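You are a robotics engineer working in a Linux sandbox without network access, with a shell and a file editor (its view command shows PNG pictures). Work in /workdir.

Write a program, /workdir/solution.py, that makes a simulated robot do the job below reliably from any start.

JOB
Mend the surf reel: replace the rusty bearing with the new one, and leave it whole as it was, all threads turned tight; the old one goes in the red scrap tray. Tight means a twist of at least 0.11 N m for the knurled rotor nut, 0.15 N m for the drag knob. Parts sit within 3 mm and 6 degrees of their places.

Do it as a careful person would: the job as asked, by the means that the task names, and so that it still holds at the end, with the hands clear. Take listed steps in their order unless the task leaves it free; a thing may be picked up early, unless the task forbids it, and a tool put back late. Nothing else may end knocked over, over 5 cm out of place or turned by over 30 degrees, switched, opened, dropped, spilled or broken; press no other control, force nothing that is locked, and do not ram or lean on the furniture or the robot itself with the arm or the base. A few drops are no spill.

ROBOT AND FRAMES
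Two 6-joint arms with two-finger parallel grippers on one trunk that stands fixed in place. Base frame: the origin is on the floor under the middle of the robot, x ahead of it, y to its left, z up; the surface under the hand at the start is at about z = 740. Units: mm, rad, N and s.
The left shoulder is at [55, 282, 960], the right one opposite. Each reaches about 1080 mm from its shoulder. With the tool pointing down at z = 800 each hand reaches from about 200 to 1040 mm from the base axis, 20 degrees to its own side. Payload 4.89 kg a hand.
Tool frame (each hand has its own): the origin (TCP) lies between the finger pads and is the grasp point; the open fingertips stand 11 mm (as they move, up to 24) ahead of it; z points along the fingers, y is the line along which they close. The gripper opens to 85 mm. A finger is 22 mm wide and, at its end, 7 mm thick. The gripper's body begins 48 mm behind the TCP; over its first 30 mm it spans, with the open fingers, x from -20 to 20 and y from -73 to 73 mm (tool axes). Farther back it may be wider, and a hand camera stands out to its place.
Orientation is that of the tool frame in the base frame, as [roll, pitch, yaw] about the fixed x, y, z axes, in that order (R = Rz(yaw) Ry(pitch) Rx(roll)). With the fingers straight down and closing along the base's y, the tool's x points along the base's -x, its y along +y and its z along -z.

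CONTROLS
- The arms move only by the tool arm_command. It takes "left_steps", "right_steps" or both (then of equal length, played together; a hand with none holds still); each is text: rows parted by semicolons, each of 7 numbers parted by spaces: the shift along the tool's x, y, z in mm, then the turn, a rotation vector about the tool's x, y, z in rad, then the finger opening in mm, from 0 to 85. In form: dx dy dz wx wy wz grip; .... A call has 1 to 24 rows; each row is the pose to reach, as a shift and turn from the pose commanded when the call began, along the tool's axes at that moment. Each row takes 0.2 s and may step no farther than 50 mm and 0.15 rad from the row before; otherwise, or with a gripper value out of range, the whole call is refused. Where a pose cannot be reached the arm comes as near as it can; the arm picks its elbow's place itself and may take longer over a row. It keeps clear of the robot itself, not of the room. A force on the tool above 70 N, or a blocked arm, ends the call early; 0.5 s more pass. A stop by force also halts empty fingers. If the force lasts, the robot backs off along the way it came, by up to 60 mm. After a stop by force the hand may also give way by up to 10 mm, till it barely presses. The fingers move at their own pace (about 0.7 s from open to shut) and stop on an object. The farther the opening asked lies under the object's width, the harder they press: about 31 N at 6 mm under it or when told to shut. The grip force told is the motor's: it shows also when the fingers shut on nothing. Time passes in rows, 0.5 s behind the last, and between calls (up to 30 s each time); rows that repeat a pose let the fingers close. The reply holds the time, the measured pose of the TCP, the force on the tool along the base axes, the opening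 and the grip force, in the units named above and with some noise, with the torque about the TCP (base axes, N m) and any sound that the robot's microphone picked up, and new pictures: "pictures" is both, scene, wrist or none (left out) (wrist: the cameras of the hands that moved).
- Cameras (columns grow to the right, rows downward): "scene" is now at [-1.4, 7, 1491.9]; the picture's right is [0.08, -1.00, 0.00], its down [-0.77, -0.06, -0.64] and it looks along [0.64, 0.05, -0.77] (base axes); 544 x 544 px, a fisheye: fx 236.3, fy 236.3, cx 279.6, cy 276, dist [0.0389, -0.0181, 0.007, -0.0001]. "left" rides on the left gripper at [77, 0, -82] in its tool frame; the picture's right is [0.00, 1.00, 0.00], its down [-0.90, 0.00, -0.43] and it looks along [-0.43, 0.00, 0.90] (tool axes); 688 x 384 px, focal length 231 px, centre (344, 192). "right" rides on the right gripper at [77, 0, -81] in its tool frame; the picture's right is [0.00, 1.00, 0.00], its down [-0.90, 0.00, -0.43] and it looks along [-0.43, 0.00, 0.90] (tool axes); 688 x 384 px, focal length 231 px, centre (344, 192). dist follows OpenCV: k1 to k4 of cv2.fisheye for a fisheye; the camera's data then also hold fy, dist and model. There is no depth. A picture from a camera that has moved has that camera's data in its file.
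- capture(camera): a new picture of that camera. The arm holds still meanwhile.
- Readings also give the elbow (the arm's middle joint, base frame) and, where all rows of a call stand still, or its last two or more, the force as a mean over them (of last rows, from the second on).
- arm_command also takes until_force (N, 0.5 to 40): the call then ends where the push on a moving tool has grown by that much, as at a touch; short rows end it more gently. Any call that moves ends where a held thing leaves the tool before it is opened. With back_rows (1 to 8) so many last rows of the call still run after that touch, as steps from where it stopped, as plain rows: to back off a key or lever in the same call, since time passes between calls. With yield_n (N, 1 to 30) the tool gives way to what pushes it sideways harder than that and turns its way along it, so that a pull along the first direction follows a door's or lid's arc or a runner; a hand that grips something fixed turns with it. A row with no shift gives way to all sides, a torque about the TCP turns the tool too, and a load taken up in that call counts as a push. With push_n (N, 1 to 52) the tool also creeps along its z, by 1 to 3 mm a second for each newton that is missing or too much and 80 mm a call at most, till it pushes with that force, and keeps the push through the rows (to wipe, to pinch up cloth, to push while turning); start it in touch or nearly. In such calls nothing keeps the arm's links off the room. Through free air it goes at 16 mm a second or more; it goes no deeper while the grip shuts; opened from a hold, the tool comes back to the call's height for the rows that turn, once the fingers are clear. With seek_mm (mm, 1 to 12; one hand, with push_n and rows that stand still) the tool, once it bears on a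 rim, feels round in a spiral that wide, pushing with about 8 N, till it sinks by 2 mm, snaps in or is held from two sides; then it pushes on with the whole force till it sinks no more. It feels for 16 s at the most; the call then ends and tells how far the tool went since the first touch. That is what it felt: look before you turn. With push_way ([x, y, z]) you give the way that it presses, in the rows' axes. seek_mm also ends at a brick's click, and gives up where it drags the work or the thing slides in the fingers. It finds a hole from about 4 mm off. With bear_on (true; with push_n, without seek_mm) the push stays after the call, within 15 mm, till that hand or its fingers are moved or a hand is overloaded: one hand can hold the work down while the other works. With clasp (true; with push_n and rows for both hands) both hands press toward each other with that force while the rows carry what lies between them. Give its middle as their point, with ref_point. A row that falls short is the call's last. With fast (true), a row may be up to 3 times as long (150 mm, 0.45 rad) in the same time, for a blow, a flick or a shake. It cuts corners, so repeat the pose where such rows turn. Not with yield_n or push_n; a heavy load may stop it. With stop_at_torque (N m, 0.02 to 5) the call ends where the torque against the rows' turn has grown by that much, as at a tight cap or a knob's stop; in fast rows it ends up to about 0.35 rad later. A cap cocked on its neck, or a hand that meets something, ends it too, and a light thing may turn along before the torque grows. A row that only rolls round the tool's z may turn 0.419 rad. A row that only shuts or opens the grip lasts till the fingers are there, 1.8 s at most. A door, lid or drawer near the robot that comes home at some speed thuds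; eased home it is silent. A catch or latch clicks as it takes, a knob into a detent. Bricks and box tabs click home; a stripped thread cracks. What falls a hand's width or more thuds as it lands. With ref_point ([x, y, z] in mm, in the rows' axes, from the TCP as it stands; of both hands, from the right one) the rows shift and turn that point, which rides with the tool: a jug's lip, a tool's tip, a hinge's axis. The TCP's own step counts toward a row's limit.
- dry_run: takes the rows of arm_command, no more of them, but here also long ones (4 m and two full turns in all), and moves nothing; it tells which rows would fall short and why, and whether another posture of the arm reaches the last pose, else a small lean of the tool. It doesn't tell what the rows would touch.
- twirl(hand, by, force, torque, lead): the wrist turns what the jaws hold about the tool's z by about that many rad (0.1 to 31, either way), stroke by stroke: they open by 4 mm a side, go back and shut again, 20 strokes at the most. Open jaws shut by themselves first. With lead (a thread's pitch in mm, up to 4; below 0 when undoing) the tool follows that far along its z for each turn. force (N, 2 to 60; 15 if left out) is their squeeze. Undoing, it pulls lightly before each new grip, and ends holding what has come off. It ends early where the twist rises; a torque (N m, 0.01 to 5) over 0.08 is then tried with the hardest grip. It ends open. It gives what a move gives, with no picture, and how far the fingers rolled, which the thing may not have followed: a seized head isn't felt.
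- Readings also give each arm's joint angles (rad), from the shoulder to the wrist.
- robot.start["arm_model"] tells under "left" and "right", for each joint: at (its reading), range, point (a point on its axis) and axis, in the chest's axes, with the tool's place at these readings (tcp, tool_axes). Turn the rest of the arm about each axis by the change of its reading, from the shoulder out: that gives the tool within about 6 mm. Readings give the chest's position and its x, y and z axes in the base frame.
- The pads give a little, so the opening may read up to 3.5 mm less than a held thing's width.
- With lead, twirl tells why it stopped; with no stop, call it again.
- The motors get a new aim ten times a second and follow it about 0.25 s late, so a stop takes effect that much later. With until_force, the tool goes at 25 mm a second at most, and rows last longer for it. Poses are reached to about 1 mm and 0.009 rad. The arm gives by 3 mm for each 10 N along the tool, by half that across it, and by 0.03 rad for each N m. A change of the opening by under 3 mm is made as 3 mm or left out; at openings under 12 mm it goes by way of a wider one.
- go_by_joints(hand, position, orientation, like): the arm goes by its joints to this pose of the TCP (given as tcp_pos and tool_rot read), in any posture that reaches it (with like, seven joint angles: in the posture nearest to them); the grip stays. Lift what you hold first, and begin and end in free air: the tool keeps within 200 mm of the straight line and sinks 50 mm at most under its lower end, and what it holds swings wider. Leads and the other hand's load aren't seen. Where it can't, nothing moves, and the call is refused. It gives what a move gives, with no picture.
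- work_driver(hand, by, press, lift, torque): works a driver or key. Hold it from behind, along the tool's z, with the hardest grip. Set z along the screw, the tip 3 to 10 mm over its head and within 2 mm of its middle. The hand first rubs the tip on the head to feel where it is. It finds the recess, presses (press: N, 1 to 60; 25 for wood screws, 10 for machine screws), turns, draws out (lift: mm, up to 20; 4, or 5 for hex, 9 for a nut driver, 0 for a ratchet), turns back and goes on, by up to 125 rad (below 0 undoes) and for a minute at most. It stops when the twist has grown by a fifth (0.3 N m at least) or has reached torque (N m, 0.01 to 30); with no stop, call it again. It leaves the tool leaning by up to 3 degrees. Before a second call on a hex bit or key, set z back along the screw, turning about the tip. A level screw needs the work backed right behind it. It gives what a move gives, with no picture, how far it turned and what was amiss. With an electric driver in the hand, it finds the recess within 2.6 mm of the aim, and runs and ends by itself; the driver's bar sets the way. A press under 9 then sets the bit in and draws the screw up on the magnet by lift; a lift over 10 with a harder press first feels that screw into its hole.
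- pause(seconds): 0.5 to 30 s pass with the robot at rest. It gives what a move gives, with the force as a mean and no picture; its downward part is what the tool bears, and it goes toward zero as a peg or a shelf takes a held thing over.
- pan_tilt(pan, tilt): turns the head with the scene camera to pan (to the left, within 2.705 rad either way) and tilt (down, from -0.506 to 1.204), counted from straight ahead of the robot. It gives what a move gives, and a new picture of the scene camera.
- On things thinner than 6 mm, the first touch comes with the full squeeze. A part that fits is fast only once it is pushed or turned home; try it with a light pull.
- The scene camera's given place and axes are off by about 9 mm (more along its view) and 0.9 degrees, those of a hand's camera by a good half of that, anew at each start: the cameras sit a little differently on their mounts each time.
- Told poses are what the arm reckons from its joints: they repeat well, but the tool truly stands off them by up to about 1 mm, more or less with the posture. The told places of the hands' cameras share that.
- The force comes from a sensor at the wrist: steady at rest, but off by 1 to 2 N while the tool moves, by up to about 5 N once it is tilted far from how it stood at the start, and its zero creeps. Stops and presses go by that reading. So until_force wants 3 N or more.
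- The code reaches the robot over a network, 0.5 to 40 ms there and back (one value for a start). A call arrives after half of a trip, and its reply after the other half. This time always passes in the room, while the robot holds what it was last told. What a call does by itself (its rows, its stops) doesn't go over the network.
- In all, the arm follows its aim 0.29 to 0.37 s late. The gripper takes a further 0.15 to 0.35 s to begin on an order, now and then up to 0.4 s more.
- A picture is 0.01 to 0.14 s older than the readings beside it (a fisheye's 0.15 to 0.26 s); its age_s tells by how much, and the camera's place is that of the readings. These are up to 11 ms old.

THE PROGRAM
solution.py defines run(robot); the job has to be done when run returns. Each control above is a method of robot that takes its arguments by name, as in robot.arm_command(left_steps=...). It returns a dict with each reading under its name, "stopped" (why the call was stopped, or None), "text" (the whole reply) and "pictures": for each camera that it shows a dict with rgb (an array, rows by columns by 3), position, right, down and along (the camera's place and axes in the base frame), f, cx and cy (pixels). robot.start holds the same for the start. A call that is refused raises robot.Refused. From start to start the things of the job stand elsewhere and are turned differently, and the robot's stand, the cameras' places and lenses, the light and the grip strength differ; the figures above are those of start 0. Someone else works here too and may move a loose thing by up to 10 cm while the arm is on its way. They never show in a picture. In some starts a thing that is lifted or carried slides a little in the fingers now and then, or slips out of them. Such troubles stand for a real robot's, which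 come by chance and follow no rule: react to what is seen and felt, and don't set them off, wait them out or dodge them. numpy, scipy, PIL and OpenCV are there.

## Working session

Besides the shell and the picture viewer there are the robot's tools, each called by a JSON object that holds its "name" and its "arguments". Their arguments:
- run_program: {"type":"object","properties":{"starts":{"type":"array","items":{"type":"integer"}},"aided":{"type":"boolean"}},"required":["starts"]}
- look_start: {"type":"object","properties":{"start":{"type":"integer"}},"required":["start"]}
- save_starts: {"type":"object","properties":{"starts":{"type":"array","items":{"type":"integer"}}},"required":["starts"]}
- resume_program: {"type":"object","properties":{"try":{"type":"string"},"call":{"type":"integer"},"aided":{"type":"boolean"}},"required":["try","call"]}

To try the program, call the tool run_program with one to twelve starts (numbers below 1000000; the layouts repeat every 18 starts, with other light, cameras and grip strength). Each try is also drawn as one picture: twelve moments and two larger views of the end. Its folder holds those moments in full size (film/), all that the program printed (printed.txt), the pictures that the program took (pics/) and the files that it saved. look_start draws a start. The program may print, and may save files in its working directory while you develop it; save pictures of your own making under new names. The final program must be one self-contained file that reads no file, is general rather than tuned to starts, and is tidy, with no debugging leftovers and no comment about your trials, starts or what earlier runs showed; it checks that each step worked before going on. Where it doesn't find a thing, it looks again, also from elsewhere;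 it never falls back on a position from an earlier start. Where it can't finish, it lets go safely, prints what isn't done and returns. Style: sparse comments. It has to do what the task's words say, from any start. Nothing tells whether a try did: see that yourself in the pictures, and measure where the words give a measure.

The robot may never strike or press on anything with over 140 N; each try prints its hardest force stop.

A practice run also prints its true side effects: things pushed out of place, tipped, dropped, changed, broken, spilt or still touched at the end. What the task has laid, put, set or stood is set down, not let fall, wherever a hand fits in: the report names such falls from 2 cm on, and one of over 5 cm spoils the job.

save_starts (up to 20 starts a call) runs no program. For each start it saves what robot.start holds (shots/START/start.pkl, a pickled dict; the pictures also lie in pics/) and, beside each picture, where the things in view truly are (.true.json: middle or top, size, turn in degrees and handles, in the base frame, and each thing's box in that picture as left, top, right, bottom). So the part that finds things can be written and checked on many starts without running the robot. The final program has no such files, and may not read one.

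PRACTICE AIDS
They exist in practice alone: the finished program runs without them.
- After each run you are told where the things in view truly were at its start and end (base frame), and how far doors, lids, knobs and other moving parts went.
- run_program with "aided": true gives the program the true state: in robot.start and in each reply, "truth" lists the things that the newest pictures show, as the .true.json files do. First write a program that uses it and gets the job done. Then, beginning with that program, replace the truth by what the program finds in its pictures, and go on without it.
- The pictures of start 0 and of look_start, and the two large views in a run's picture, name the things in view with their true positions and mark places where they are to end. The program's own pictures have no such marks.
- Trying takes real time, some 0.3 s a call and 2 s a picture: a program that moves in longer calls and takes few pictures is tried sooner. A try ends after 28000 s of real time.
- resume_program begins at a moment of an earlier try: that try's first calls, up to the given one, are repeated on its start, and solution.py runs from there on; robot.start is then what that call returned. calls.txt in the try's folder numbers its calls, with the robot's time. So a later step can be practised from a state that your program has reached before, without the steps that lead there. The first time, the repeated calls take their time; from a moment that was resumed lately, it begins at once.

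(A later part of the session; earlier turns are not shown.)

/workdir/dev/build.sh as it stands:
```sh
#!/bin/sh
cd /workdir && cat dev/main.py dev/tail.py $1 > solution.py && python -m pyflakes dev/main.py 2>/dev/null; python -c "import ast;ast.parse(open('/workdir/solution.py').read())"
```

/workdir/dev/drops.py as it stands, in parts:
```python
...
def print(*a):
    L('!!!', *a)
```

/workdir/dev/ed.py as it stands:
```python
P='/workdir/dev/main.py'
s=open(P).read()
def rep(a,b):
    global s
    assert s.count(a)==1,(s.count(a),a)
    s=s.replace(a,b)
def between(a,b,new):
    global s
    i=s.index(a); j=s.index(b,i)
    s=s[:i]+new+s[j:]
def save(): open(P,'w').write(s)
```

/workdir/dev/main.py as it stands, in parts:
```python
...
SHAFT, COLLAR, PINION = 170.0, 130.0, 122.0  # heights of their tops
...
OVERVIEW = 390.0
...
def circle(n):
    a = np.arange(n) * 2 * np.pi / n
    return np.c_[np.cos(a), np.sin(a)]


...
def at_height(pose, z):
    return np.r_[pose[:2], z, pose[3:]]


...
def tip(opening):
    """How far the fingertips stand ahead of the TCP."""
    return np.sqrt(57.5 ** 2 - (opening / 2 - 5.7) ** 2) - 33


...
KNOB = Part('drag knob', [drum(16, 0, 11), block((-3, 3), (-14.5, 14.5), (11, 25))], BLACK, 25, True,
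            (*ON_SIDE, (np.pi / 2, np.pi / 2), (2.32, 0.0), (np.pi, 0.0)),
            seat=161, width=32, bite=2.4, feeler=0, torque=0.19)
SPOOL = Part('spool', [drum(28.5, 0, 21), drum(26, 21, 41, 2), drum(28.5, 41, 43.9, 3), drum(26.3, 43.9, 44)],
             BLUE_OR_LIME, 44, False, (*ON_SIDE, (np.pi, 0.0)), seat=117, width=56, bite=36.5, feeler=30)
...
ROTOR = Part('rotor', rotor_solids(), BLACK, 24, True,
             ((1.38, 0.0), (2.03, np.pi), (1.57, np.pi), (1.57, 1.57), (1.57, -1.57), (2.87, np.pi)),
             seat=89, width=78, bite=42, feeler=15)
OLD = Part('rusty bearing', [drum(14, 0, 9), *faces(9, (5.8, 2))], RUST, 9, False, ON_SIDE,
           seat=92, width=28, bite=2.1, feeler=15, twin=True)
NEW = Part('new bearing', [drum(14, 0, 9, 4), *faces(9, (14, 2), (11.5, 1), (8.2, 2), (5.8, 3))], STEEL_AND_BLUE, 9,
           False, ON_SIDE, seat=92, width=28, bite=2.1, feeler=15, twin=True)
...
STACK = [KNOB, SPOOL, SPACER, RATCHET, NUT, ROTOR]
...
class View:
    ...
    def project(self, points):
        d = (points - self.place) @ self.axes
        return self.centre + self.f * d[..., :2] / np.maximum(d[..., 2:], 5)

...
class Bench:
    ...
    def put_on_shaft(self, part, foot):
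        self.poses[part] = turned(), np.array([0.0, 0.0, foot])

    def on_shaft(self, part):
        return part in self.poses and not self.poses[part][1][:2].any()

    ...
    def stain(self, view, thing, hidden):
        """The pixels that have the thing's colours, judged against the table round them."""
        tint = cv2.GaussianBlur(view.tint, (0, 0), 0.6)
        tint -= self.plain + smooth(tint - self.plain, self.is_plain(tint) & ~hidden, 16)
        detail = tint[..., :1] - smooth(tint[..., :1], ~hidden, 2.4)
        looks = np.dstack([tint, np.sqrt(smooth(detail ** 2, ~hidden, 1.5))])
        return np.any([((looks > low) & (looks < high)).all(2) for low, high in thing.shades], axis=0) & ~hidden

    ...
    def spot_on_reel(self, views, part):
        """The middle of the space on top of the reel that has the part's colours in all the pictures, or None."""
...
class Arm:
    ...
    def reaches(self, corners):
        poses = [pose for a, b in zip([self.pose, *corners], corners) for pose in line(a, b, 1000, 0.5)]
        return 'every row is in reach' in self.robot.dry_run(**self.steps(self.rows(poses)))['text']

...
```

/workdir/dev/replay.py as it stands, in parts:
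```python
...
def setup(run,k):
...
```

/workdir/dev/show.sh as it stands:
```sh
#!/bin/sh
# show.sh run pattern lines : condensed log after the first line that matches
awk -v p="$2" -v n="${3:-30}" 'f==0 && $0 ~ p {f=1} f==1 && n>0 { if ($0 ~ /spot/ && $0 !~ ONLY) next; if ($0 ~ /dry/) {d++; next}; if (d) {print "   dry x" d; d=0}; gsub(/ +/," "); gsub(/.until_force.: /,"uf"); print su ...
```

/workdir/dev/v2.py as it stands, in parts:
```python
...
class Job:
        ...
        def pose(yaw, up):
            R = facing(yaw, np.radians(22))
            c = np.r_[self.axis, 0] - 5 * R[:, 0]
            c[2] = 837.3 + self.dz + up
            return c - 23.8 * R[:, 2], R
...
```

```bash
cd /workdir && sh dev/show.sh 034_start3 'DROP 1' 22 rusty; sh dev/show.sh 034_start9 'DROP 1' 44 new; cat > /tmp/k.py <<'E'
import sys; sys.path.insert(0,'/workdir/dev')
from replay import *
rows=[]
for run,k in (('034_start0',2),('034_start11',2)):
    b,views,th,kw,truth,o=setup(run,k)
    p=b.spot_on_reel(views,th); row=[]
    for v in views:
        img=v.rgb.copy(); st=b.stain(v,th,np.zeros(img.shape[:2],bool)); img[st]=img[st]*0.5+np.array([127,0,127])
        cv2.circle(img,tuple(v.project(p).astype(int).tolist()),6,(0,255,0),1); row.append(cv2.resize(img,None,fx=.7,fy=.7))
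    rows.append(np.hstack(row))
Image.fromarray(np.vstack(rows)).save('/tmp/k.png')
E
python /tmp/k.py
```

```text
 !!! DROP 1 call 218 at [-28. 117.] foot 202 -> TRUE [ 7.9 206.93] yaw -94.0 tilt 0 foot [ 4. 13.]
 !!! rusty bearing: it slipped out of the fingers
 > recover rusty bearing
 #219 t434 n2 g17 [-33.3 146.03 229.32] j0.25 F [0.1, -0.3, 0.1] T-0.04 w 16.4 
 > search_reel rusty bearing
 > feel rusty bearing
 #221 t436 n6 g17 [ -0.1 -0.17 230.12] j0.28 F [-0.2, 0.3, -0.1] T-0.02 w 16.4 
 #222 t437 n2 g15 [ -0.2 0.13 229.62] j0.28 F [0.14, 0.17, -0.15] T-0.03 w 16.4 
 #223 t438 n2 g15 [ -0.2 0.13 215.92] j0.28 F [0.1, -0.4, 0.5] T-0.02 w 16.4 
 #224 t444 n22 g15 {uf4} [ -0.4 0.13 127.52] j0.28 F [-0.1, -0.2, 0.8] T0.00 w 16.4 
 #225 t445 n5 g15 {uf4} [ 0.1 0.23 123.22] j0.28 F [0.1, -0.2, 0.8] T-0.02 w 16.4 TOUCH 
 #226 t447 n8 g15 [ 0.1 0.13 206.12] j0.28 F [0.3, 0.0, 0.3] T-0.02 w 16.4 
 = False
 TRUE [ 7.9 206.93] yaw -94.0 tilt 0 foot [ 4. 13.]
 TRUE [ 7.9 206.93] yaw -94.0 tilt 0 foot [ 4. 13.]
 TRUE [ 7.9 206.93] yaw -94.0 tilt 0 foot [ 4. 13.]
 > scrap rusty bearing
 > look_at scrap tray
 #228 t450 n7 g15 [ -4.7 186.43 206.12] j0.52 F [0.2, -0.2, 0.1] T-0.04 w 16.4 
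 #229 t452 n2 g85 [ -4.7 186.33 206.22] j0.52 F [0.24, -0.03, -0.07] T-0.04 w 84.8 
 #230 t453 n4 g85 [ -4.4 185.83 123.82] j0.52 F [-0.2, 0.1, 0.6] T0.00 w 84.8 
 = True
 !!! DROP 1 call 239 at [-54. 104.] foot 94 -> TRUE [-55.59 105.97] yaw 156.0 tilt 0 foot [0. 9.]
 !!! new bearing: it slipped out of the fingers
 > recover new bearing
 #240 t454 n2 g17 [-53.49 104.57 149.82] j1.77 F [-0.4, 0.4, -0.9] T-0.02 w 16.8 
 > search_reel new bearing
 > feel new bearing
 #242 t455 n3 g17 [-53.79 104.37 215.72] j1.77 F [-0.3, 0.3, -1.0] T-0.02 w 16.8 
 #243 t458 n11 g17 [ 0.21 -0.73 215.52] j0.39 F [-0.7, 0.8, -0.4] T0.00 w 16.8 
 #244 t459 n2 g15 [ 0.11 -0.53 215.42] j0.39 F [-0.41, 0.83, -0.3] T0.00 w 16.8 
 #245 t464 n22 g15 {uf4} [ -0.39 -0.53 127.22] j0.39 F [-0.3, 0.7, -0.3] T0.01 w 16.8 
 #246 t465 n5 g15 {uf4} [ 0.41 -0.53 123.32] j0.39 F [-0.7, 0.4, -0.4] T0.00 w 16.8 TOUCH 
 #247 t468 n8 g15 [ -0.29 -0.43 206.12] j0.39 F [-0.2, 0.0, -0.8] T-0.02 w 16.8 
 = False
 TRUE [-55.59 105.97] yaw 156.0 tilt 0 foot [0. 9.]
 TRUE [-55.59 105.97] yaw 156.0 tilt 0 foot [0. 9.]
 TRUE [-55.59 105.97] yaw 156.0 tilt 0 foot [0. 9.]
 > put_on new bearing
 > press_home new bearing
 #249 t473 n22 g15 {uf4} [ 0.41 -0.73 123.02] j0.39 F [-0.2, 0.7, -0.2] T0.01 w 16.8 TOUCH 
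 #250 t475 n8 g15 [ 0.21 -0.83 206.82] j0.39 F [0.1, 0.3, -1.0] T-0.02 w 16.8 
 TRUE [-55.59 105.97] yaw 156.0 tilt 0 foot [0. 9.]
 > feel new bearing
 #252 t476 n2 g15 [ 0.21 -0.83 206.62] j0.39 F [0.1, 0.5, -0.9] T-0.02 w 16.8 
 #253 t481 n22 g15 {uf4} [ 0.21 -0.13 124.12] j0.40 F [-0.5, 0.4, -0.7] T0.00 w 16.8 
 #254 t482 n3 g15 {uf4} [ 0.11 0.07 123.12] j0.40 F [-0.3, 0.1, -0.1] T0.01 w 16.8 TOUCH 
 #255 t484 n8 g15 [ -0.09 -0.03 206.82] j0.40 F [-0.4, 0.9, -1.0] T-0.02 w 16.8 
 = False
 TRUE [-55.59 105.97] yaw 156.0 tilt 0 foot [0. 9.]
 !!! new bearing: it is not seated
 > recover new bearing
 #256 t485 n2 g15 [ -0.09 -0.03 206.62] j0.40 F [-0.6, 0.9, -0.8] T-0.02 w 16.8 
 > search_reel new bearing
 > feel new bearing
 #258 t486 n2 g15 [ -0.19 -0.13 214.92] j0.40 F [-0.6, 0.5, -0.9] T-0.02 w 16.8 
 #259 t492 n22 g15 {uf4} [ 0.11 -0.03 127.72] j0.39 F [-0.6, 0.5, 0.0] T0.00 w 16.8 
 #260 t493 n5 g15 {uf4} [ 0.51 0.07 122.92] j0.39 F [-0.7, 0.6, 0.1] T0.01 w 16.8 TOUCH 
 #261 t495 n8 g15 [ 0.01 -0.13 206.62] j0.39 F [-0.3, 0.4, -0.8] T-0.01 w 16.8 
 = False
 TRUE [-55.59 105.97] yaw 156.0 tilt 0 foot [0. 9.]
 TRUE [-55.59 105.97] yaw 156.0 tilt 0 foot [0. 9.]
 #263 t497 n5 g15 [ 0.11 -0.33 330.22] j0.39 F [-0.6, 0.7, -1.0] T-0.02 w 16.8 
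 #264 t498 n2 g15 [-19.69 -0.73 329.52] j0.41 F [-0.4, 0.5, -0.4] T-0.02 w 16.8 
 #265 t500 n2 g85 [-19.79 -0.63 329.52] j0.41 F [-0.43, 0.44, -0.44] T-0.01 w 85.2 
 TRUE [-55.59 105.97] yaw 156.0 tilt 0 foot [0. 9.]
```

View /tmp/k.png

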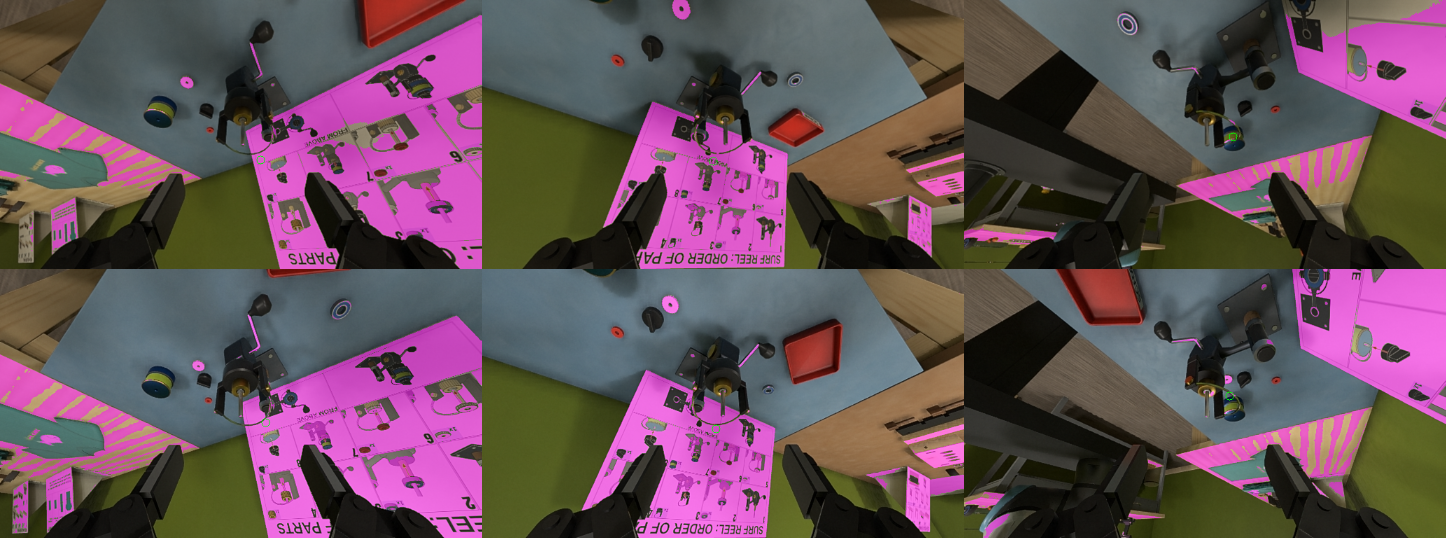

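```bash
cd /workdir && cat > dev/feels.py <<'E'
import sys,re,glob,collections,numpy as np
sys.path.insert(0,'/workdir/dev')
from main import *
P={p.name:p for p in (*STACK,OLD,NEW)}
D=collections.defaultdict(list)
for f in sorted(sum([glob.glob(f'/workdir/runs/{a}*/log.txt') for a in sys.argv[1:]],[])):
    part=None
    for l in open(f):
        m=re.match(r'\s*> feel (.*)',l)
        if m: part=P[m[1].strip()]
        elif l.strip().startswith(('=','>')): part=None
        elif part and 'TOUCH' in l:
            z=float(re.search(r'\} \[(.*?)\]',l)[1].split()[2]); D[part.name].append(round(z-part.height-tip(part.feeler)-part.seat,1))
for k,v in D.items(): print(k,sorted(v))
E
python dev/feels.py 030; echo; python dev/feels.py 031 032 034
```

```text
new bearing [np.float64(-0.1), np.float64(0.0), np.float64(0.0), np.float64(0.1), np.float64(0.1), np.float64(0.1), np.float64(0.1), np.float64(0.3), np.float64(0.3), np.float64(0.3)]
rotor [np.float64(0.8), np.float64(0.8), np.float64(0.9), np.float64(0.9), np.float64(0.9), np.float64(0.9), np.float64(0.9), np.float64(0.9), np.float64(0.9), np.float64(1.1), np.float64(1.1)]
rotor nut [np.float64(0.0), np.float64(0.0), np.float64(0.1), np.float64(0.1), np.float64(0.3), np.float64(0.3), np.float64(0.3), np.float64(0.4), np.float64(0.5), np.float64(0.5)]
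click ratchet [np.float64(-0.2), np.float64(-0.2), np.float64(-0.1), np.float64(-0.1), np.float64(-0.1), np.float64(-0.1), np.float64(-0.1), np.float64(0.2), np.float64(0.2), np.float64(0.2)]
spacer [np.float64(-0.2), np.float64(-0.1), np.float64(-0.1), np.float64(-0.1), np.float64(0.0), np.float64(0.0), np.float64(0.0), np.float64(0.0), np.float64(0.0), np.float64(0.0), np.float64(0.1)]
spool [np.float64(1.0), np.float64(1.0), np.float64(1.1), np.float64(1.1), np.float64(1.1), np.float64(1.2), np.float64(1.2), np.float64(1.3), np.float64(1.4), np.float64(1.5), np.float64(21.4), np.float64(21.5), np.float64(21.5), np.float64(21.6), np.float64(21.6), np.float64(24.8)]
drag knob [np.float64(-0.2), np.float64(0.0), np.float64(0.0), np.float64(0.0), np.float64(0.1), np.float64(0.1), np.float64(0.1), np.float64(0.2), np.float64(0.3)]

click ratchet [np.float64(0.0), np.float64(0.1), np.float64(0.1)]
drag knob [np.float64(0.0), np.float64(0.1), np.float64(0.1), np.float64(4.1), np.float64(4.2), np.float64(5.2), np.float64(5.4), np.float64(5.9), np.float64(6.0), np.float64(6.5), np.float64(6.6)]
spool [np.float64(-0.1), np.float64(-0.0), np.float64(0.1), np.float64(0.2), np.float64(0.2), np.float64(0.3), np.float64(0.4), np.float64(0.4), np.float64(0.4)]
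rusty bearing [np.float64(-2.4), np.float64(-2.3), np.float64(-2.3), np.float64(-2.3), np.float64(-2.3), np.float64(-2.2), np.float64(-2.2), np.float64(-2.1), np.float64(-2.1), np.float64(-2.0), np.float64(-1.9), np.float64(1.2), np.float64(11.1), np.float64(14.7), np.float64(22.9), np.float64(27.2), np.float64(32.6), np.float64(35.9)]
new bearing [np.float64(-2.6), np.float64(-2.5), np.float64(-2.5), np.float64(-2.5), np.float64(-2.5), np.float64(-2.4), np.float64(-2.4), np.float64(-2.4), np.float64(-2.4), np.float64(-2.3), np.float64(-2.2), np.float64(0.1)]
spacer [np.float64(0.0), np.float64(0.0), np.float64(0.1), np.float64(0.1)]
```

```bash
cd /workdir && sh dev/show.sh 034_start8 'spot 133' 40 rotor | cut -c1-150; sh dev/show.sh 034_start7 'spot 9 ' 30 knob | cut -c1-150; grep -n "DROP 2" runs/034_start7/log.txt
```

```text
 spot 133 pic [48, 49, 50] rotor True ([ 231.06 -161.76] yaw -94 tilt 0 m0.35 s0.57) TRUE [ 229.26 -169.5 ] yaw 173.0 tilt 0 foot [ 0. 74.]
 = True
 TRUE [ 229.26 -169.5 ] yaw 173.0 tilt 0 foot [ 0. 74.]
 > pick rotor
 !!! rotor: the fingers did not get round it
 > recover rotor
 #390 t767 n2 g85 [ 228.56 -161.9 269.12] j0.16 F [-0.1, -0.2, -0.1] T0.03 w 85.3 
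 #392 t769 n3 g85 [ 228.96 -161.4 330.32] j0.16 F [0.2, 0.1, -0.5] T0.02 w 85.3 
 #393 t771 n10 g85 [-20.34 -0.1 330.32] j0.48 F [-0.1, -0.3, 0.0] T0.02 w 85.3 
 spot 140 pic [51] rotor nut True ([-91.85 -44.2 ] yaw 0 tilt 0 m0.59 s1.00) TRUE [-89.74 -44.5 ] yaw 10.0 tilt 0 foot [ 0. 15.]
 spot 141 pic [51] rotor False TRUE [ 229.26 -169.5 ] yaw 173.0 tilt 0 foot [ 0. 74.]
 TRUE [ 229.26 -169.5 ] yaw 173.0 tilt 0 foot [ 0. 74.]
 > put_on rotor
 > look_at rotor
 #396 t777 n9 g85 [ 165.66 -182.1 330.02] j-0.16 F [-0.4, 0.7, 0.4] T-0.03 w 85.3 
 #397 t779 n7 g85 [ 166.16 -181.9 153.62] j-0.16 F [0.5, 0.3, 0.6] T0.00 w 85.3 
 #400 t782 n8 g85 [ 206.36 -225.2 153.12] j-1.22 F [0.4, -0.6, 0.8] T0.05 w 85.3 
 #403 t787 n7 g85 [ 206.16 -225.4 329.02] j-1.23 F [1.5, -0.5, 0.6] T0.11 w 85.3 
 #404 t790 n11 g85 [ 230.46 -161.4 328.42] j0.16 F [0.1, -0.1, -0.4] T0.02 w 85.3 
 #405 t791 n3 g85 [ 230.86 -161.6 269.32] j0.16 F [0.0, 0.2, 0.4] T0.02 w 85.3 
 spot 142 pic [52, 53, 54] rotor True ([ 231.88 -161.81] yaw -93 tilt 0 m0.36 s0.57) TRUE [ 229.26 -169.5 ] yaw 173.0 tilt 0 foot [ 0. 74.]
 = True
 TRUE [ 229.26 -169.5 ] yaw 173.0 tilt 0 foot [ 0. 74.]
 > pick rotor
 !!! rotor: the fingers did not get round it
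 > recover rotor
 #407 t802 n2 g85 [ 230.96 -161.7 269.32] j0.16 F [-0.4, 0.1, 0.4] T0.03 w 85.3 
 #409 t804 n3 g85 [ 231.06 -161.8 329.92] j0.16 F [-0.2, -0.4, -0.4] T0.00 w 85.3 
 #410 t806 n10 g85 [-19.64 -0.4 329.62] j0.49 F [0.0, -0.2, -0.4] T0.02 w 85.3 
 spot 149 pic [55] rotor nut True ([-92.11 -44.35] yaw 0 tilt 0 m0.58 s1.00) TRUE [-89.74 -44.5 ] yaw 10.0 tilt 0 foot [ 0. 15.]
 spot 150 pic [55] rotor False TRUE [ 229.26 -169.5 ] yaw 173.0 tilt 0 foot [ 0. 74.]
 TRUE [ 229.26 -169.5 ] yaw 173.0 tilt 0 foot [ 0. 74.]
 > put_on rotor
 > look_at rotor
 #413 t812 n9 g85 [ 167.56 -182. 329.52] j-0.17 F [-0.3, 0.8, 0.7] T-0.05 w 85.3 
 #414 t814 n7 g85 [ 166.96 -181.9 153.52] j-0.17 F [0.6, 0.4, 0.7] T0.02 w 85.3 
 #417 t817 n8 g85 [ 206.76 -224.7 153.32] j-1.22 F [1.0, -0.7, 1.1] T0.08 w 85.3 
 #420 t821 n7 g85 [ 206.96 -225.4 349.12] j-1.22 F [1.2, -0.2, 0.4] T0.07 w 85.3 
 #421 t824 n11 g85 [ 231.36 -161.7 348.72] j0.16 F [0.0, -0.6, -0.1] T0.02 w 85.3 
 #422 t826 n4 g85 [ 232.46 -161.7 269.52] j0.16 F [-0.4, -0.4, 0.8] T0.07 w 85.3 
 spot 9 pic [19, 20, 21] drag knob True ([ 13.01 -91.17] yaw -41 tilt 133 m0.55 s1.00) TRUE [ 11.92 -91.17] yaw 49.0 tilt 132 foot [-9. 31.]
 = True
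 TRUE [ 11.92 -91.17] yaw 49.0 tilt 132 foot [-9. 31.]
 > pick drag knob
 #143 t231 n3 g85 [ 12.82 -91.37 163.42] j2.27 F [-0.4, 0.1, -0.9] T-0.02 w 85.1 
 #144 t236 n22 g85 [ 33.12 -108.87 162.92] j-0.65 F [-0.3, 0.2, 0.3] T0.00 w 85.1 
 #145 t239 n14 g85 [ 45.32 -119.57 163.32] j-2.45 F [-0.1, -0.7, -0.6] T-0.05 w 85.1 
 #146 t240 n2 g45 [ 45.32 -119.57 163.32] j-2.45 F [-0.05, -0.55, -0.48] T-0.05 w 45.1 
 #147 t242 n3 g45 [ 45.22 -119.77 111.62] j-2.45 F [0.5, -1.4, 0.1] T-0.06 w 45.1 
 #148 t247 n22 g45 {uf7} [ 20.02 -97.37 32.52] j-2.42 F [0.0, -1.3, -0.2] T-0.06 w 45.1 
 #149 t248 n4 g45 {uf7} [ 18.02 -95.47 28.32] j-2.41 F [0.5, -0.3, 0.0] T-0.01 w 45.1 
 #150 t250 n2 g16 [ 18.12 -95.47 28.42] j-2.41 F [0.43, -0.53, -0.04] T-0.03 w 32.0 
 #151 t252 n9 g16 [ 45.32 -118.97 112.92] j-2.45 F [-0.4, -0.3, -1.4] T-0.07 w 32.0 
 TRUE [ 39.92 -114.17] yaw 48.0 tilt 133 foot [ 75. 116.]
 > bring
 #153 t255 n5 g16 [ 45.32 -119.07 236.62] j-2.45 F [-0.4, -0.4, -1.4] T-0.08 w 32.0 
 #154 t260 n20 g41 [ 67.32 -202.77 236.52] j-0.02 F [-0.7, -0.6, -0.3] T-0.08 w 40.6 thud
 #155 t260 n1 g41 [ 67.52 -202.87 236.32] j-0.02 F [-0.67, -0.68, -0.65] T-0.10 w 40.6 thud
 #156 t262 n2 g16 [ 67.52 -202.87 236.32] j-0.02 F [-0.7, -0.65, -0.67] T-0.09 w 16.6 
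 !!! DROP 2 call 159 at [ 66. -199.] foot 208 -> TRUE [-239.08 -237.17] yaw -39.0 tilt 133 foot [-749. -709.]
 !!! drag knob: it slipped out of the fingers
 > recover drag knob
 #160 t265 n2 g16 [ 67.52 -202.87 236.32] j-0.02 F [-0.8, -0.8, -0.5] T-0.11 w 16.6 
 > search_reel drag knob
 #162 t267 n3 g16 [ 67.32 -202.87 298.52] j-0.02 F [-0.7, -0.6, -1.3] T-0.09 w 16.6 
 #163 t269 n8 g16 [ -0.28 -0.87 299.32] j0.32 F [0.5, 0.2, 0.4] T0.00 w 16.6 
 #164 t271 n2 g85 [ -0.28 -0.87 299.42] j0.32 F [0.13, 0.16, 0.56] T0.01 w 84.8 
 #167 t272 n2 g85 [ -0.28 -0.67 305.62] j0.32 F [1.1, 0.1, -0.8] T-0.03 w 84.8 
 #168 t275 n14 g85 [ -4.08 57.13 305.62] j2.10 F [-0.3, 0.0, 0.4] T0.02 w 84.8 
 #171 t280 n22 g85 [ -3.98 -47.57 306.02] j-1.13 F [1.9, 0.7, -0.4] T0.10 w 84.8 
149:     !!! DROP 2 call 159 at [  66. -199.] foot 208 -> TRUE [-239.08 -237.17] yaw -39.0 tilt 133 foot [-749. -709.]
```

```bash
cd /workdir && cat > /tmp/e.py <<'E'
import sys; sys.path.insert(0,'/workdir/dev')
import ed
ed.rep("if found and foot > part.seat - 2.5:","if found and foot > part.seat - 1.1:")
ed.rep("        return found and abs(foot - part.seat) < 1.5","        return bench.on_shaft(part) and foot < part.seat + 1.6")
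ed.rep("""        bench, middle, self.perched = self.bench, None, None
        bench.put_on_shaft(part, SHAFT)
        if part.seat > ROTOR.seat + ROTOR.height:
""","""        bench, middle, missed, self.perched = self.bench, None, self.perched is part, None
        bench.put_on_shaft(part, SHAFT)
        if part in (KNOB, SPOOL) and not missed:
""")
ed.rep("""        for shares in ((0, 1), (0, 0.5), (0.5, 1)):
            for z in np.arange(max(arm.pose[2], goal[2]), OVERVIEW + 60, 20):
                corners = [*(at_height(arm.pose + (goal - arm.pose) * share, z) for share in shares), goal]
                if all(map(clear, [arm.pose, *corners], corners)):
                    if arm.reaches([*corners, pose]):
                        return corners
                    break
        return None
""","""        start, half = arm.pose, (arm.pose + goal) / 2
        ways = [[start, goal], [start, half], [half, goal]]
        if arm.load and np.abs(goal - start)[3:].max() > 0.2:
            ways += [[start, np.r_[goal[:3], start[3:]], goal], [start, np.r_[start[:3], goal[3:]], goal]]
        for z in np.arange(max(start[2], goal[2]), OVERVIEW + 60, 20):
            for way in list(ways):
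                corners = [*(at_height(corner, z) for corner in way), goal]
                if all(map(clear, [start, *corners], corners)):
                    if arm.reaches([*corners, pose]):
                        return corners
                    ways = [other for other in ways if other is not way]
        return None
""")
ed.save()
E
python /tmp/e.py; sh dev/show.sh 034_start5 'DROP 1' 45 rusty | cut -c1-150
```

```text
 !!! DROP 1 call 216 at [-4. 0.] foot 182 -> TRUE [ 0.97 -1.23] yaw -110.0 tilt 16 foot [120. 139.]
 !!! rusty bearing: it slipped out of the fingers
 > recover rusty bearing
 #217 t429 n2 g17 [ -4.13 0.07 209.62] j0.33 F [-0.4, -1.4, -1.2] T0.07 w 16.6 
 > search_reel rusty bearing
 > feel rusty bearing
 #219 t430 n2 g17 [ -4.03 -0.03 215.92] j0.33 F [-0.7, -0.4, -1.1] T0.01 w 16.6 
 #220 t432 n4 g17 [ 0.27 -0.13 215.82] j0.30 F [-0.7, 0.3, -1.1] T0.00 w 16.6 
 #221 t433 n2 g15 [ 0.37 -0.13 215.72] j0.30 F [-0.84, 0.17, -1.14] T0.00 w 16.6 
 #222 t436 n22 g15 {uf4} [ -0.33 0.27 161.42] j0.30 F [0.0, 0.3, -0.5] T-0.02 w 14.8 TOUCH 
 #223 t438 n5 g15 [ -0.33 0.07 206.52] j0.30 F [-0.4, 0.0, -0.6] T-0.01 w 13.7 
 = False
 TRUE [ 0.97 -1.23] yaw -110.0 tilt 12 foot [121. 137.]
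 TRUE [ 0.97 -1.23] yaw -110.0 tilt 12 foot [121. 137.]
 TRUE [ 0.97 -1.23] yaw -110.0 tilt 12 foot [121. 137.]
 > scrap rusty bearing
 > look_at scrap tray
 #225 t440 n6 g15 [ 47.37 144.87 205.92] j0.46 F [-0.9, -0.9, -1.3] T-0.01 w 13.7 
 #226 t442 n2 g85 [ 47.47 144.77 206.12] j0.46 F [-0.97, -0.69, -0.95] T-0.01 w 85.1 
 #227 t444 n4 g85 [ 47.37 144.67 124.22] j0.46 F [-0.7, 0.2, -0.2] T0.01 w 85.1 
 = True
 TRUE [ 45.97 142.77] yaw 120.0 tilt 0 foot [ 0. 24.]
 #230 t446 n4 g85 [ 47.37 144.87 209.12] j0.46 F [-0.5, 0.1, -1.2] T-0.02 w 85.1 
 #231 t447 n6 g85 [ -5.03 -0.63 208.82] j0.32 F [-1.2, 0.0, -0.5] T0.03 w 85.1 
 #232 t449 n2 g40 [ -5.03 -0.53 208.82] j0.33 F [-0.97, -0.04, -0.41] T0.01 w 39.6 
 #233 t453 n17 g40 {uf7} [ -4.33 -0.03 155.62] j0.33 F [-1.2, -0.4, -0.2] T0.03 w 39.6 
 #234 t455 n2 g17 [ -4.13 -1.03 155.52] j0.33 F [-0.98, -2.37, -0.33] T0.02 w 27.4 
 > wring_off rusty bearing
 #235 t459 n16 g17 [ -4.03 -1.03 157.82] j0.33 F [-3.0, -4.0, -5.6] T-0.04 w 27.4 
 #236 t463 n16 g17 [ -3.83 0.07 166.02] j0.33 F [-1.8, -0.2, -0.7] T0.02 w 27.4 
 TRUE [ 0.97 -0.23] yaw -110.0 tilt 15 foot [131. 147.]
 #237 t464 n5 g17 [ -3.93 -0.03 210.02] j0.33 F [-0.6, 0.8, -1.6] T-0.03 w 27.4 
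 > bring
 #239 t466 n2 g17 [ -4.13 0.07 229.82] j0.33 F [-1.2, -0.8, -1.4] T0.06 w 27.4 
 #240 t467 n3 g36 [ 4.37 86.57 229.62] j0.45 F [-1.2, -0.9, -0.8] T0.06 w 36.6 thud
 #241 t468 n1 g36 [ 4.37 86.47 229.72] j0.45 F [-1.24, -0.98, -0.79] T0.09 w 36.6 
 #242 t469 n2 g17 [ 4.37 86.47 229.72] j0.45 F [-1.25, -1.02, -0.79] T0.07 w 16.6 
 !!! DROP 2 call 245 at [ 2. 58.] foot 202 -> TRUE [ -8.03 126.77] yaw -75.0 tilt 90 foot [-6. 34.]
 !!! rusty bearing: it slipped out of the fingers
 > recover rusty bearing
 #246 t473 n2 g17 [ 4.37 86.47 229.82] j0.45 F [-0.8, -1.0, -0.6] T0.06 w 16.6 
 > search_reel rusty bearing
 > feel rusty bearing
 #248 t475 n4 g17 [ 0.27 0.17 229.62] j0.30 F [0.1, -0.8, -0.8] T0.00 w 16.6 
 #249 t476 n2 g15 [ 0.27 0.27 229.62] j0.30 F [-0.1, -0.89, -0.8] T0.00 w 13.7 
```

```bash
cd /workdir && sed -i 's/^_CHOICE = .*/_CHOICE = KNOB, SPOOL, SPACER, RATCHET, NUT, ROTOR, OLD, NEW/' dev/drops.py && sh dev/build.sh dev/drops.py
```

```text
(no output)
```

{"name": "run_program", "arguments": {"starts": [0,3,5,6,9,11,12,13,14,15,16,17], "aided": true}}

```text
start 0: the program ran to its end; ended at 2026 s after 1070 calls; force stops 0; side effects: sr click on the floor; picture: runs/035_start0/film.png
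truly, at the start (base frame, mm): new bearing middle [533.0, 24.0, 744.0], turned 53.0 degrees; rotor middle [600.0, -100.0, 866.0], turned -90.0 degrees; reel spool middle [592.0, -100.0, 879.0], turned -90.0 degrees; drag knob middle [592.0, -100.0, 913.0], turned -90.0 degrees; red scrap tray top [622.0, 140.0, 744.0], turned -90.0 degrees; scrap tray middle [622.0, 140.0, 752.0], turned -90.0 degrees; leaflet middle [800.0, 24.0, 883.0], turned -87.0 degrees
truly, at the end (base frame, mm): new bearing middle [533.0, 24.0, 744.0], turned 53.0 degrees; rotor middle [600.0, -100.0, 866.0], turned -90.0 degrees; spool spacer middle [682.0, -264.0, 743.0], turned -88.0 degrees; reel spool middle [563.0, -294.0, 762.0], turned -90.0 degrees; knurled rotor nut middle [592.0, -100.0, 862.0], turned -90.0 degrees; drag knob middle [623.0, -219.0, 752.0], turned 18.0 degrees; red scrap tray top [622.0, 140.0, 744.0], turned -90.0 degrees; scrap tray middle [622.0, 140.0, 752.0], turned -90.0 degrees; leaflet middle [800.0, 24.0, 883.0], turned -87.0 degrees; locking peg middle [505.0, 508.0, 750.0], turned 0.0 degrees; locking peg middle [405.0, 508.0, 750.0], turned 0.0 degrees
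DRILL click ratchet
DRILL failed gave up on the click ratchet after drops: 8

start 3: the program ran to its end; ended at 841 s after 427 calls; force stops 0; side effects: none; picture: runs/035_start3/film.png
truly, at the start (base frame, mm): new bearing middle [698.0, 196.0, 744.0], turned -127.0 degrees; rotor middle [700.0, -100.0, 866.0], turned -90.0 degrees; reel spool middle [692.0, -100.0, 879.0], turned -90.0 degrees; drag knob middle [692.0, -100.0, 913.0], turned -90.0 degrees; red scrap tray top [687.0, 86.0, 744.0], turned 150.0 degrees; locking peg middle [505.0, 508.0, 750.0], turned 0.0 degrees; locking peg middle [605.0, 508.0, 750.0], turned 0.0 degrees; scrap tray middle [687.0, 86.0, 752.0], turned 150.0 degrees; wing nut middle [420.0, 508.0, 750.0], turned 0.0 degrees
truly, at the end (base frame, mm): new bearing middle [698.0, 196.0, 744.0], turned -127.0 degrees; rotor middle [760.0, -369.0, 777.0], turned -90.0 degrees; reel spool middle [663.0, -294.0, 762.0], turned -89.0 degrees; drag knob middle [722.0, -218.0, 752.0], turned 21.0 degrees; rusty bearing middle [689.0, 88.0, 748.0], turned 26.0 degrees; red scrap tray top [688.0, 87.0, 744.0], turned 150.0 degrees; leaflet middle [916.0, 5.0, 883.0], turned -90.0 degrees; scrap tray middle [688.0, 87.0, 752.0], turned 150.0 degrees
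DRILL rusty bearing
DRILL done, drops: 2

start 5: the program ran to its end; ended at 615 s after 313 calls; force stops 0; side effects: none; picture: runs/035_start5/film.png
truly, at the start (base frame, mm): new bearing middle [503.0, 33.0, 744.0], turned -65.0 degrees; rotor middle [650.0, -100.0, 866.0], turned -90.0 degrees; reel spool middle [642.0, -100.0, 879.0], turned -90.0 degrees; drag knob middle [642.0, -100.0, 913.0], turned -90.0 degrees; red scrap tray top [688.0, 44.0, 744.0], turned 120.0 degrees; scrap tray middle [688.0, 44.0, 752.0], turned 120.0 degrees
truly, at the end (base frame, mm): 
DRILL rusty bearing
DRILL done, drops: 2

start 6: the program ran to its end; ended at 1164 s after 586 calls; force stops 0; side effects: none; picture: runs/035_start6/film.png
truly, at the start (base frame, mm): new bearing middle [478.0, -41.0, 744.0], turned -110.0 degrees; rotor middle [600.0, -100.0, 866.0], turned -90.0 degrees; reel spool middle [592.0, -100.0, 879.0], turned -90.0 degrees; drag knob middle [592.0, -100.0, 913.0], turned -90.0 degrees; red scrap tray top [487.0, 102.0, 744.0], turned -60.0 degrees
truly, at the end (base frame, mm): new bearing middle [478.0, -41.0, 744.0], turned -110.0 degrees; rotor middle [600.0, -100.0, 866.0], turned -90.0 degrees; spool spacer middle [681.0, -264.0, 743.0], turned -88.0 degrees; reel spool middle [562.0, -294.0, 762.0], turned -89.0 degrees; knurled rotor nut middle [592.0, -100.0, 862.0], turned -90.0 degrees; drag knob middle [622.0, -219.0, 752.0], turned 19.0 degrees; red scrap tray top [487.0, 102.0, 744.0], turned -60.0 degrees; scrap tray middle [487.0, 102.0, 752.0], turned -60.0 degrees; leaflet middle [819.0, -13.0, 883.0], turned -89.0 degrees; locking peg middle [505.0, 508.0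, 750.0], turned 0.0 degrees; locking peg middle [405.0, 508.0, 750.0], turned 0.0 degrees
DRILL click ratchet
DRILL failed gave up on the click ratchet after drops: 2

start 9: the program ran to its end; ended at 852 s after 449 calls; force stops 0; side effects: none; picture: runs/035_start9/film.png
truly, at the start (base frame, mm): new bearing middle [538.0, 54.0, 744.0], turned 146.0 degrees; rotor middle [600.0, -50.0, 866.0], turned -90.0 degrees; reel spool middle [592.0, -50.0, 879.0], turned -90.0 degrees; drag knob middle [592.0, -50.0, 913.0], turned -90.0 degrees; red scrap tray top [622.0, 190.0, 744.0], turned -90.0 degrees; scrap tray middle [622.0, 190.0, 752.0], turned -90.0 degrees; leaflet middle [821.0, 29.0, 883.0], turned -89.0 degrees
truly, at the end (base frame, mm): new bearing middle [592.0, -50.0, 836.0], turned -133.0 degrees; rotor middle [632.0, -336.0, 777.0], turned -90.0 degrees; click ratchet middle [531.0, -170.0, 743.0], turned -89.0 degrees; spool spacer middle [697.0, -215.0, 743.0], turned -89.0 degrees; reel spool middle [622.0, -170.0, 762.0], turned -90.0 degrees; knurled rotor nut middle [561.0, -245.0, 747.0], turned 13.0 degrees; drag knob middle [708.0, -104.0, 756.0], turned 165.0 degrees; rusty bearing middle [622.0, 189.0, 748.0], turned -101.0 degrees; red scrap tray top [622.0, 190.0, 744.0], turned -90.0 degrees; leaflet middle [821.0, 29.0, 883.0], turned -89.0 degrees; scrap tray middle [622.0, 190.0, 752.0], turned -90.0 degrees
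DRILL new bearing
DRILL done, drops: 3

start 11: the program ran to its end; ended at 1007 s after 520 calls; force stops 0; side effects: sr click on the floor; picture: runs/035_start11/film.png
truly, at the start (base frame, mm): new bearing middle [734.0, -36.0, 744.0], turned 158.0 degrees; rotor middle [700.0, -200.0, 866.0], turned -90.0 degrees; reel spool middle [692.0, -200.0, 879.0], turned -90.0 degrees; drag knob middle [692.0, -200.0, 913.0], turned -90.0 degrees; red scrap tray top [616.0, -44.0, 744.0], turned 61.0 degrees
truly, at the end (base frame, mm): new bearing middle [734.0, -36.0, 744.0], turned 158.0 degrees; rotor middle [700.0, -199.0, 866.0], turned -90.0 degrees; spool spacer middle [782.0, -364.0, 743.0], turned -88.0 degrees; reel spool middle [663.0, -394.0, 762.0], turned -89.0 degrees; knurled rotor nut middle [692.0, -200.0, 862.0], turned -90.0 degrees; drag knob middle [721.0, -318.0, 752.0], turned 28.0 degrees; red scrap tray top [616.0, -44.0, 744.0], turned 61.0 degrees; scrap tray middle [616.0, -44.0, 752.0], turned 61.0 degrees; leaflet middle [919.0, -92.0, 883.0], turned -92.0 degrees; locking peg middle [605.0, 408.0, 750.0], turned 0.0 degrees; locking peg middle [505.0, 408.0, 750.0], turned 0.0 degrees
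DRILL click ratchet
DRILL failed gave up on the click ratchet after drops: 1

start 12: the program ran to its end; ended at 1324 s after 624 calls; force stops 0; side effects: none; picture: runs/035_start12/film.png
truly, at the start (base frame, mm): new bearing middle [537.0, 9.0, 744.0], turned -140.0 degrees; rotor middle [600.0, -100.0, 866.0], turned -90.0 degrees; reel spool middle [592.0, -100.0, 879.0], turned -90.0 degrees; drag knob middle [592.0, -100.0, 913.0], turned -90.0 degrees; red scrap tray top [492.0, 162.0, 744.0], turned -153.0 degrees; scrap tray middle [492.0, 162.0, 752.0], turned -153.0 degrees
truly, at the end (base frame, mm): 
DRILL rotor nut
DRILL failed gave up on the rotor nut after drops: 2

start 13: the program ran to its end; ended at 1606 s after 985 calls; force stops 0; side effects: sr bearing on the floor; picture: runs/035_start13/film.png
truly, at the start (base frame, mm): new bearing middle [518.0, 27.0, 744.0], turned -7.0 degrees; rotor middle [600.0, -100.0, 866.0], turned -90.0 degrees; reel spool middle [592.0, -100.0, 879.0], turned -90.0 degrees; drag knob middle [592.0, -100.0, 913.0], turned -90.0 degrees; red scrap tray top [610.0, 100.0, 744.0], turned 93.0 degrees; scrap tray middle [610.0, 100.0, 752.0], turned 93.0 degrees; leaflet middle [811.0, 1.0, 883.0], turned -91.0 degrees
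truly, at the end (base frame, mm): new bearing middle [273.0, -121.0, 4.0], turned 71.0 degrees; rotor middle [704.0, 357.0, 766.0], turned 170.0 degrees; click ratchet middle [547.0, -206.0, 743.0], turned -101.0 degrees; spool spacer middle [683.0, -265.0, 743.0], turned -90.0 degrees; reel spool middle [563.0, -295.0, 762.0], turned -89.0 degrees; knurled rotor nut middle [501.0, -145.0, 747.0], turned 14.0 degrees; drag knob middle [620.0, -220.0, 752.0], turned 20.0 degrees; rusty bearing middle [613.0, 99.0, 748.0], turned -90.0 degrees; red scrap tray top [610.0, 100.0, 744.0], turned 93.0 degrees; scrap tray middle [610.0, 100.0, 752.0], turned 93.0 degrees; leaflet middle [811.0, 1.0, 883.0], turned -91.0 degrees; locking peg middle [505.0, 508.0, 750.0], turned 0.0 degrees; locking peg middle [405.0, 508.0, 750.0], turned 0.0 degrees
DRILL new bearing
DRILL failed gave up on the new bearing after drops: 2

start 14: the program ran to its end; ended at 1169 s after 625 calls; force stops 0; side effects: none; picture: runs/035_start14/film.png
truly, at the start (base frame, mm): new bearing middle [693.0, -109.0, 744.0], turned 87.0 degrees; rotor middle [650.0, -200.0, 866.0], turned -90.0 degrees; reel spool middle [642.0, -200.0, 879.0], turned -90.0 degrees; drag knob middle [642.0, -200.0, 913.0], turned -90.0 degrees; red scrap tray top [650.0, -7.0, 744.0], turned -36.0 degrees; scrap tray middle [650.0, -7.0, 752.0], turned -36.0 degrees
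truly, at the end (base frame, mm): new bearing middle [693.0, -109.0, 744.0], turned 87.0 degrees; rotor middle [650.0, -200.0, 866.0], turned -90.0 degrees; click ratchet middle [647.0, -328.0, 743.0], turned -130.0 degrees; spool spacer middle [732.0, -364.0, 743.0], turned -89.0 degrees; reel spool middle [612.0, -394.0, 762.0], turned -89.0 degrees; knurled rotor nut middle [642.0, -305.0, 753.0], turned 10.0 degrees; drag knob middle [674.0, -318.0, 752.0], turned 30.0 degrees; red scrap tray top [650.0, -7.0, 744.0], turned -36.0 degrees; leaflet middle [865.0, -104.0, 883.0], turned -92.0 degrees; scrap tray middle [650.0, -7.0, 752.0], turned -36.0 degrees
DRILL rotor nut
DRILL failed gave up on the rotor nut after drops: 5

start 15: the program ran to its end; ended at 1133 s after 574 calls; force stops 0; side effects: sr click on the floor; picture: runs/035_start15/film.png
truly, at the start (base frame, mm): new bearing middle [654.0, -140.0, 744.0], turned 147.0 degrees; rotor middle [650.0, -50.0, 866.0], turned -90.0 degrees; reel spool middle [642.0, -50.0, 879.0], turned -90.0 degrees; drag knob middle [642.0, -50.0, 913.0], turned -90.0 degrees; red scrap tray top [584.0, 196.0, 744.0], turned -49.0 degrees; scrap tray middle [584.0, 196.0, 752.0], turned -49.0 degrees
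truly, at the end (base frame, mm): new bearing middle [654.0, -140.0, 744.0], turned 147.0 degrees; rotor middle [650.0, -50.0, 866.0], turned -90.0 degrees; spool spacer middle [717.0, -260.0, 743.0], turned -89.0 degrees; reel spool middle [582.0, -200.0, 762.0], turned -89.0 degrees; knurled rotor nut middle [642.0, -50.0, 862.0], turned -90.0 degrees; drag knob middle [718.0, -185.0, 752.0], turned 14.0 degrees; red scrap tray top [584.0, 196.0, 744.0], turned -49.0 degrees; scrap tray middle [584.0, 196.0, 752.0], turned -49.0 degrees; leaflet middle [869.0, 11.0, 883.0], turned -90.0 degrees; locking peg middle [555.0, 558.0, 750.0], turned 0.0 degrees; locking peg middle [455.0, 558.0, 750.0], turned 0.0 degrees
DRILL click ratchet
DRILL failed gave up on the click ratchet after drops: 2

start 16: the program ran to its end; ended at 1417 s after 847 calls; force stops 0; side effects: none; picture: runs/035_start16/film.png
truly, at the start (base frame, mm): new bearing middle [502.0, -62.0, 744.0], turned -158.0 degrees; rotor middle [600.0, -100.0, 866.0], turned -90.0 degrees; reel spool middle [592.0, -100.0, 879.0], turned -90.0 degrees; drag knob middle [592.0, -100.0, 913.0], turned -90.0 degrees; red scrap tray top [509.0, 128.0, 744.0], turned 76.0 degrees; scrap tray middle [509.0, 128.0, 752.0], turned 76.0 degrees; leaflet middle [809.0, 30.0, 883.0], turned -90.0 degrees
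truly, at the end (base frame, mm): new bearing middle [498.0, -72.0, 744.0], turned 176.0 degrees; rotor middle [600.0, -100.0, 866.0], turned -90.0 degrees; reel spool middle [592.0, -100.0, 879.0], turned 135.0 degrees; drag knob middle [659.0, -230.0, 752.0], turned 37.0 degrees; red scrap tray top [509.0, 135.0, 744.0], turned 76.0 degrees; leaflet middle [809.0, 30.0, 883.0], turned -90.0 degrees; scrap tray middle [509.0, 135.0, 752.0], turned 76.0 degrees
DRILL spool
DRILL done, drops: 9

start 17: the program ran to its end; ended at 1049 s after 602 calls; force stops 0; side effects: none; picture: runs/035_start17/film.png
truly, at the start (base frame, mm): new bearing middle [516.0, 41.0, 744.0], turned -46.0 degrees; rotor middle [600.0, -100.0, 866.0], turned -90.0 degrees; reel spool middle [592.0, -100.0, 879.0], turned -90.0 degrees; drag knob middle [592.0, -100.0, 913.0], turned -90.0 degrees; red scrap tray top [619.0, 73.0, 744.0], turned 12.0 degrees; leaflet middle [812.0, 76.0, 883.0], turned -91.0 degrees; scrap tray middle [619.0, 73.0, 752.0], turned 12.0 degrees; locking peg middle [505.0, 508.0, 750.0], turned 0.0 degrees
truly, at the end (base frame, mm): new bearing middle [516.0, 41.0, 744.0], turned -46.0 degrees; rotor middle [600.0, -100.0, 866.0], turned -90.0 degrees; click ratchet middle [592.0, -100.0, 873.0], turned -88.0 degrees; spool spacer middle [604.0, -137.0, 749.0], turned 94.0 degrees; reel spool middle [712.0, -250.0, 762.0], turned -89.0 degrees; knurled rotor nut middle [592.0, -100.0, 862.0], turned -90.0 degrees; drag knob middle [621.0, -220.0, 752.0], turned 17.0 degrees; red scrap tray top [619.0, 73.0, 744.0], turned 12.0 degrees; scrap tray middle [619.0, 73.0, 752.0], turned 12.0 degrees; leaflet middle [812.0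, 76.0, 883.0], turned -91.0 degrees
DRILL spacer
DRILL failed gave up on the spacer after drops: 8
```

```bash
cd /workdir; for s in 0 6 11 12 13 14 15 17 9; do echo == $s; grep '!!!' runs/035_start$s/log.txt | sed 's/  */ /g; s/\([0-9]\)\.[0-9]*/\1/g; s/ !!! //' | grep -v 'slipped out' | uniq | cut -c1-130 | tail -9; done
```

```text
== 0
DROP 2 call 204 at [ -37 -102] foot 182 -> TRUE [ -38 -101] yaw -127 tilt 0 foot [0 6]
click ratchet: the fingers did not close on it
DROP 3 call 347 at [ -44 -104] foot 151 -> TRUE [-140 -115] yaw -62 tilt 0 foot [0 6]
DROP 4 call 421 at [-0 -0] foot 182 -> TRUE [-1 -0] yaw -105 tilt 0 foot [130 136]
DROP 5 call 471 at [ -9 -21] foot 182 -> TRUE [-104 33] yaw 157 tilt 0 foot [0 6]
DROP 6 call 532 at [-26 9] foot 182 -> TRUE [-148 7] yaw -55 tilt 90 foot [-5 28]
DROP 7 call 626 at [ -45 -105] foot 56 -> 
DROP 8 call 686 at [-0 0] foot 182 -> TRUE [-625 -483] yaw 36 tilt 90 foot [-745 -712]
click ratchet: the click ratchet is nowhere in sight
== 6
DROP 1 call 122 at [ -45 -105] foot 119 -> TRUE [ -48 -113] yaw 36 tilt 180 foot [0 6]
DROP 2 call 185 at [-10 -22] foot 182 -> TRUE [-457 174] yaw 102 tilt 90 foot [-694 -669]
click ratchet: the click ratchet is nowhere in sight
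== 11
DROP 1 call 134 at [ -9 -21] foot 182 -> 
click ratchet: the click ratchet is nowhere in sight
== 12
DROP 1 call 174 at [0 0] foot 172 -> TRUE [-0 -0] yaw 43 tilt 0 foot [120 135]
DROP 2 call 225 at [-30 -15] foot 182 -> 
rotor nut: the rotor nut is nowhere in sight
== 13
rotor: something lay in the way
DROP 1 call 617 at [-15 26] foot 182 -> TRUE [-156 29] yaw 173 tilt 180 foot [0 9]
DROP 2 call 662 at [-31 6] foot 182 -> TRUE [-318 -20] yaw 71 tilt 0 foot [-740 -731]
new bearing: the new bearing is nowhere in sight
== 14
DROP 1 call 176 at [-90 -45] foot 56 -> TRUE [-103 -41] yaw 80 tilt 90 foot [-5 30]
DROP 2 call 230 at [-131 -38] foot 53 -> TRUE [-94 -44] yaw 49 tilt 0 foot [ 0 15]
DROP 3 call 271 at [-93 -44] foot 34 -> TRUE [-93 -48] yaw 37 tilt 0 foot [ 0 15]
DROP 4 call 415 at [-30 -15] foot 182 -> TRUE [-59 -32] yaw -172 tilt 0 foot [ 0 15]
DROP 5 call 499 at [-90 -44] foot 151 -> TRUE [ -1 -105] yaw 10 tilt 90 foot [ 0 25]
rotor nut: the fingers did not get round it
== 15
DROP 1 call 122 at [-75 -60] foot 56 -> TRUE [-85 -61] yaw 100 tilt 180 foot [0 6]
DROP 2 call 188 at [-36 -27] foot 182 -> TRUE [-565 -699] yaw 52 tilt 90 foot [-745 -712]
click ratchet: the click ratchet is nowhere in sight
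== 17
DROP 1 call 108 at [ -10 -120] foot 182 -> TRUE [ -6 -110] yaw -78 tilt 0 foot [0 6]
DROP 2 call 169 at [-0 -0] foot 182 -> TRUE [ -54 -186] yaw 47 tilt 90 foot [-4 21]
DROP 3 call 213 at [ 24 -250] foot 90 -> TRUE [ 236 -279] yaw 40 tilt 0 foot [0 6]
DROP 4 call 276 at [ -7 -90] foot 182 -> TRUE [-52 -56] yaw 77 tilt 0 foot [0 6]
DROP 5 call 329 at [-87 -57] foot 74 -> TRUE [-104 -56] yaw 80 tilt 0 foot [0 6]
DROP 6 call 372 at [-106 -57] foot 95 -> TRUE [-100 -18] yaw 17 tilt 180 foot [0 6]
DROP 7 call 431 at [ -15 -180] foot 182 -> TRUE [ 16 -213] yaw -38 tilt 0 foot [0 6]
DROP 8 call 492 at [ 2 -31] foot 182 -> TRUE [ 13 -36] yaw 94 tilt 90 foot [-4 21]
spacer: the fingers did not get round it
== 9
DROP 1 call 281 at [-54 105] foot 94 -> TRUE [-51 106] yaw 154 tilt 0 foot [0 9]
DROP 2 call 324 at [-52 105] foot 94 -> TRUE [-52 106] yaw 165 tilt 0 foot [0 9]
DROP 3 call 365 at [-53 105] foot 36 -> TRUE [-48 102] yaw 160 tilt 0 foot [0 9]
```

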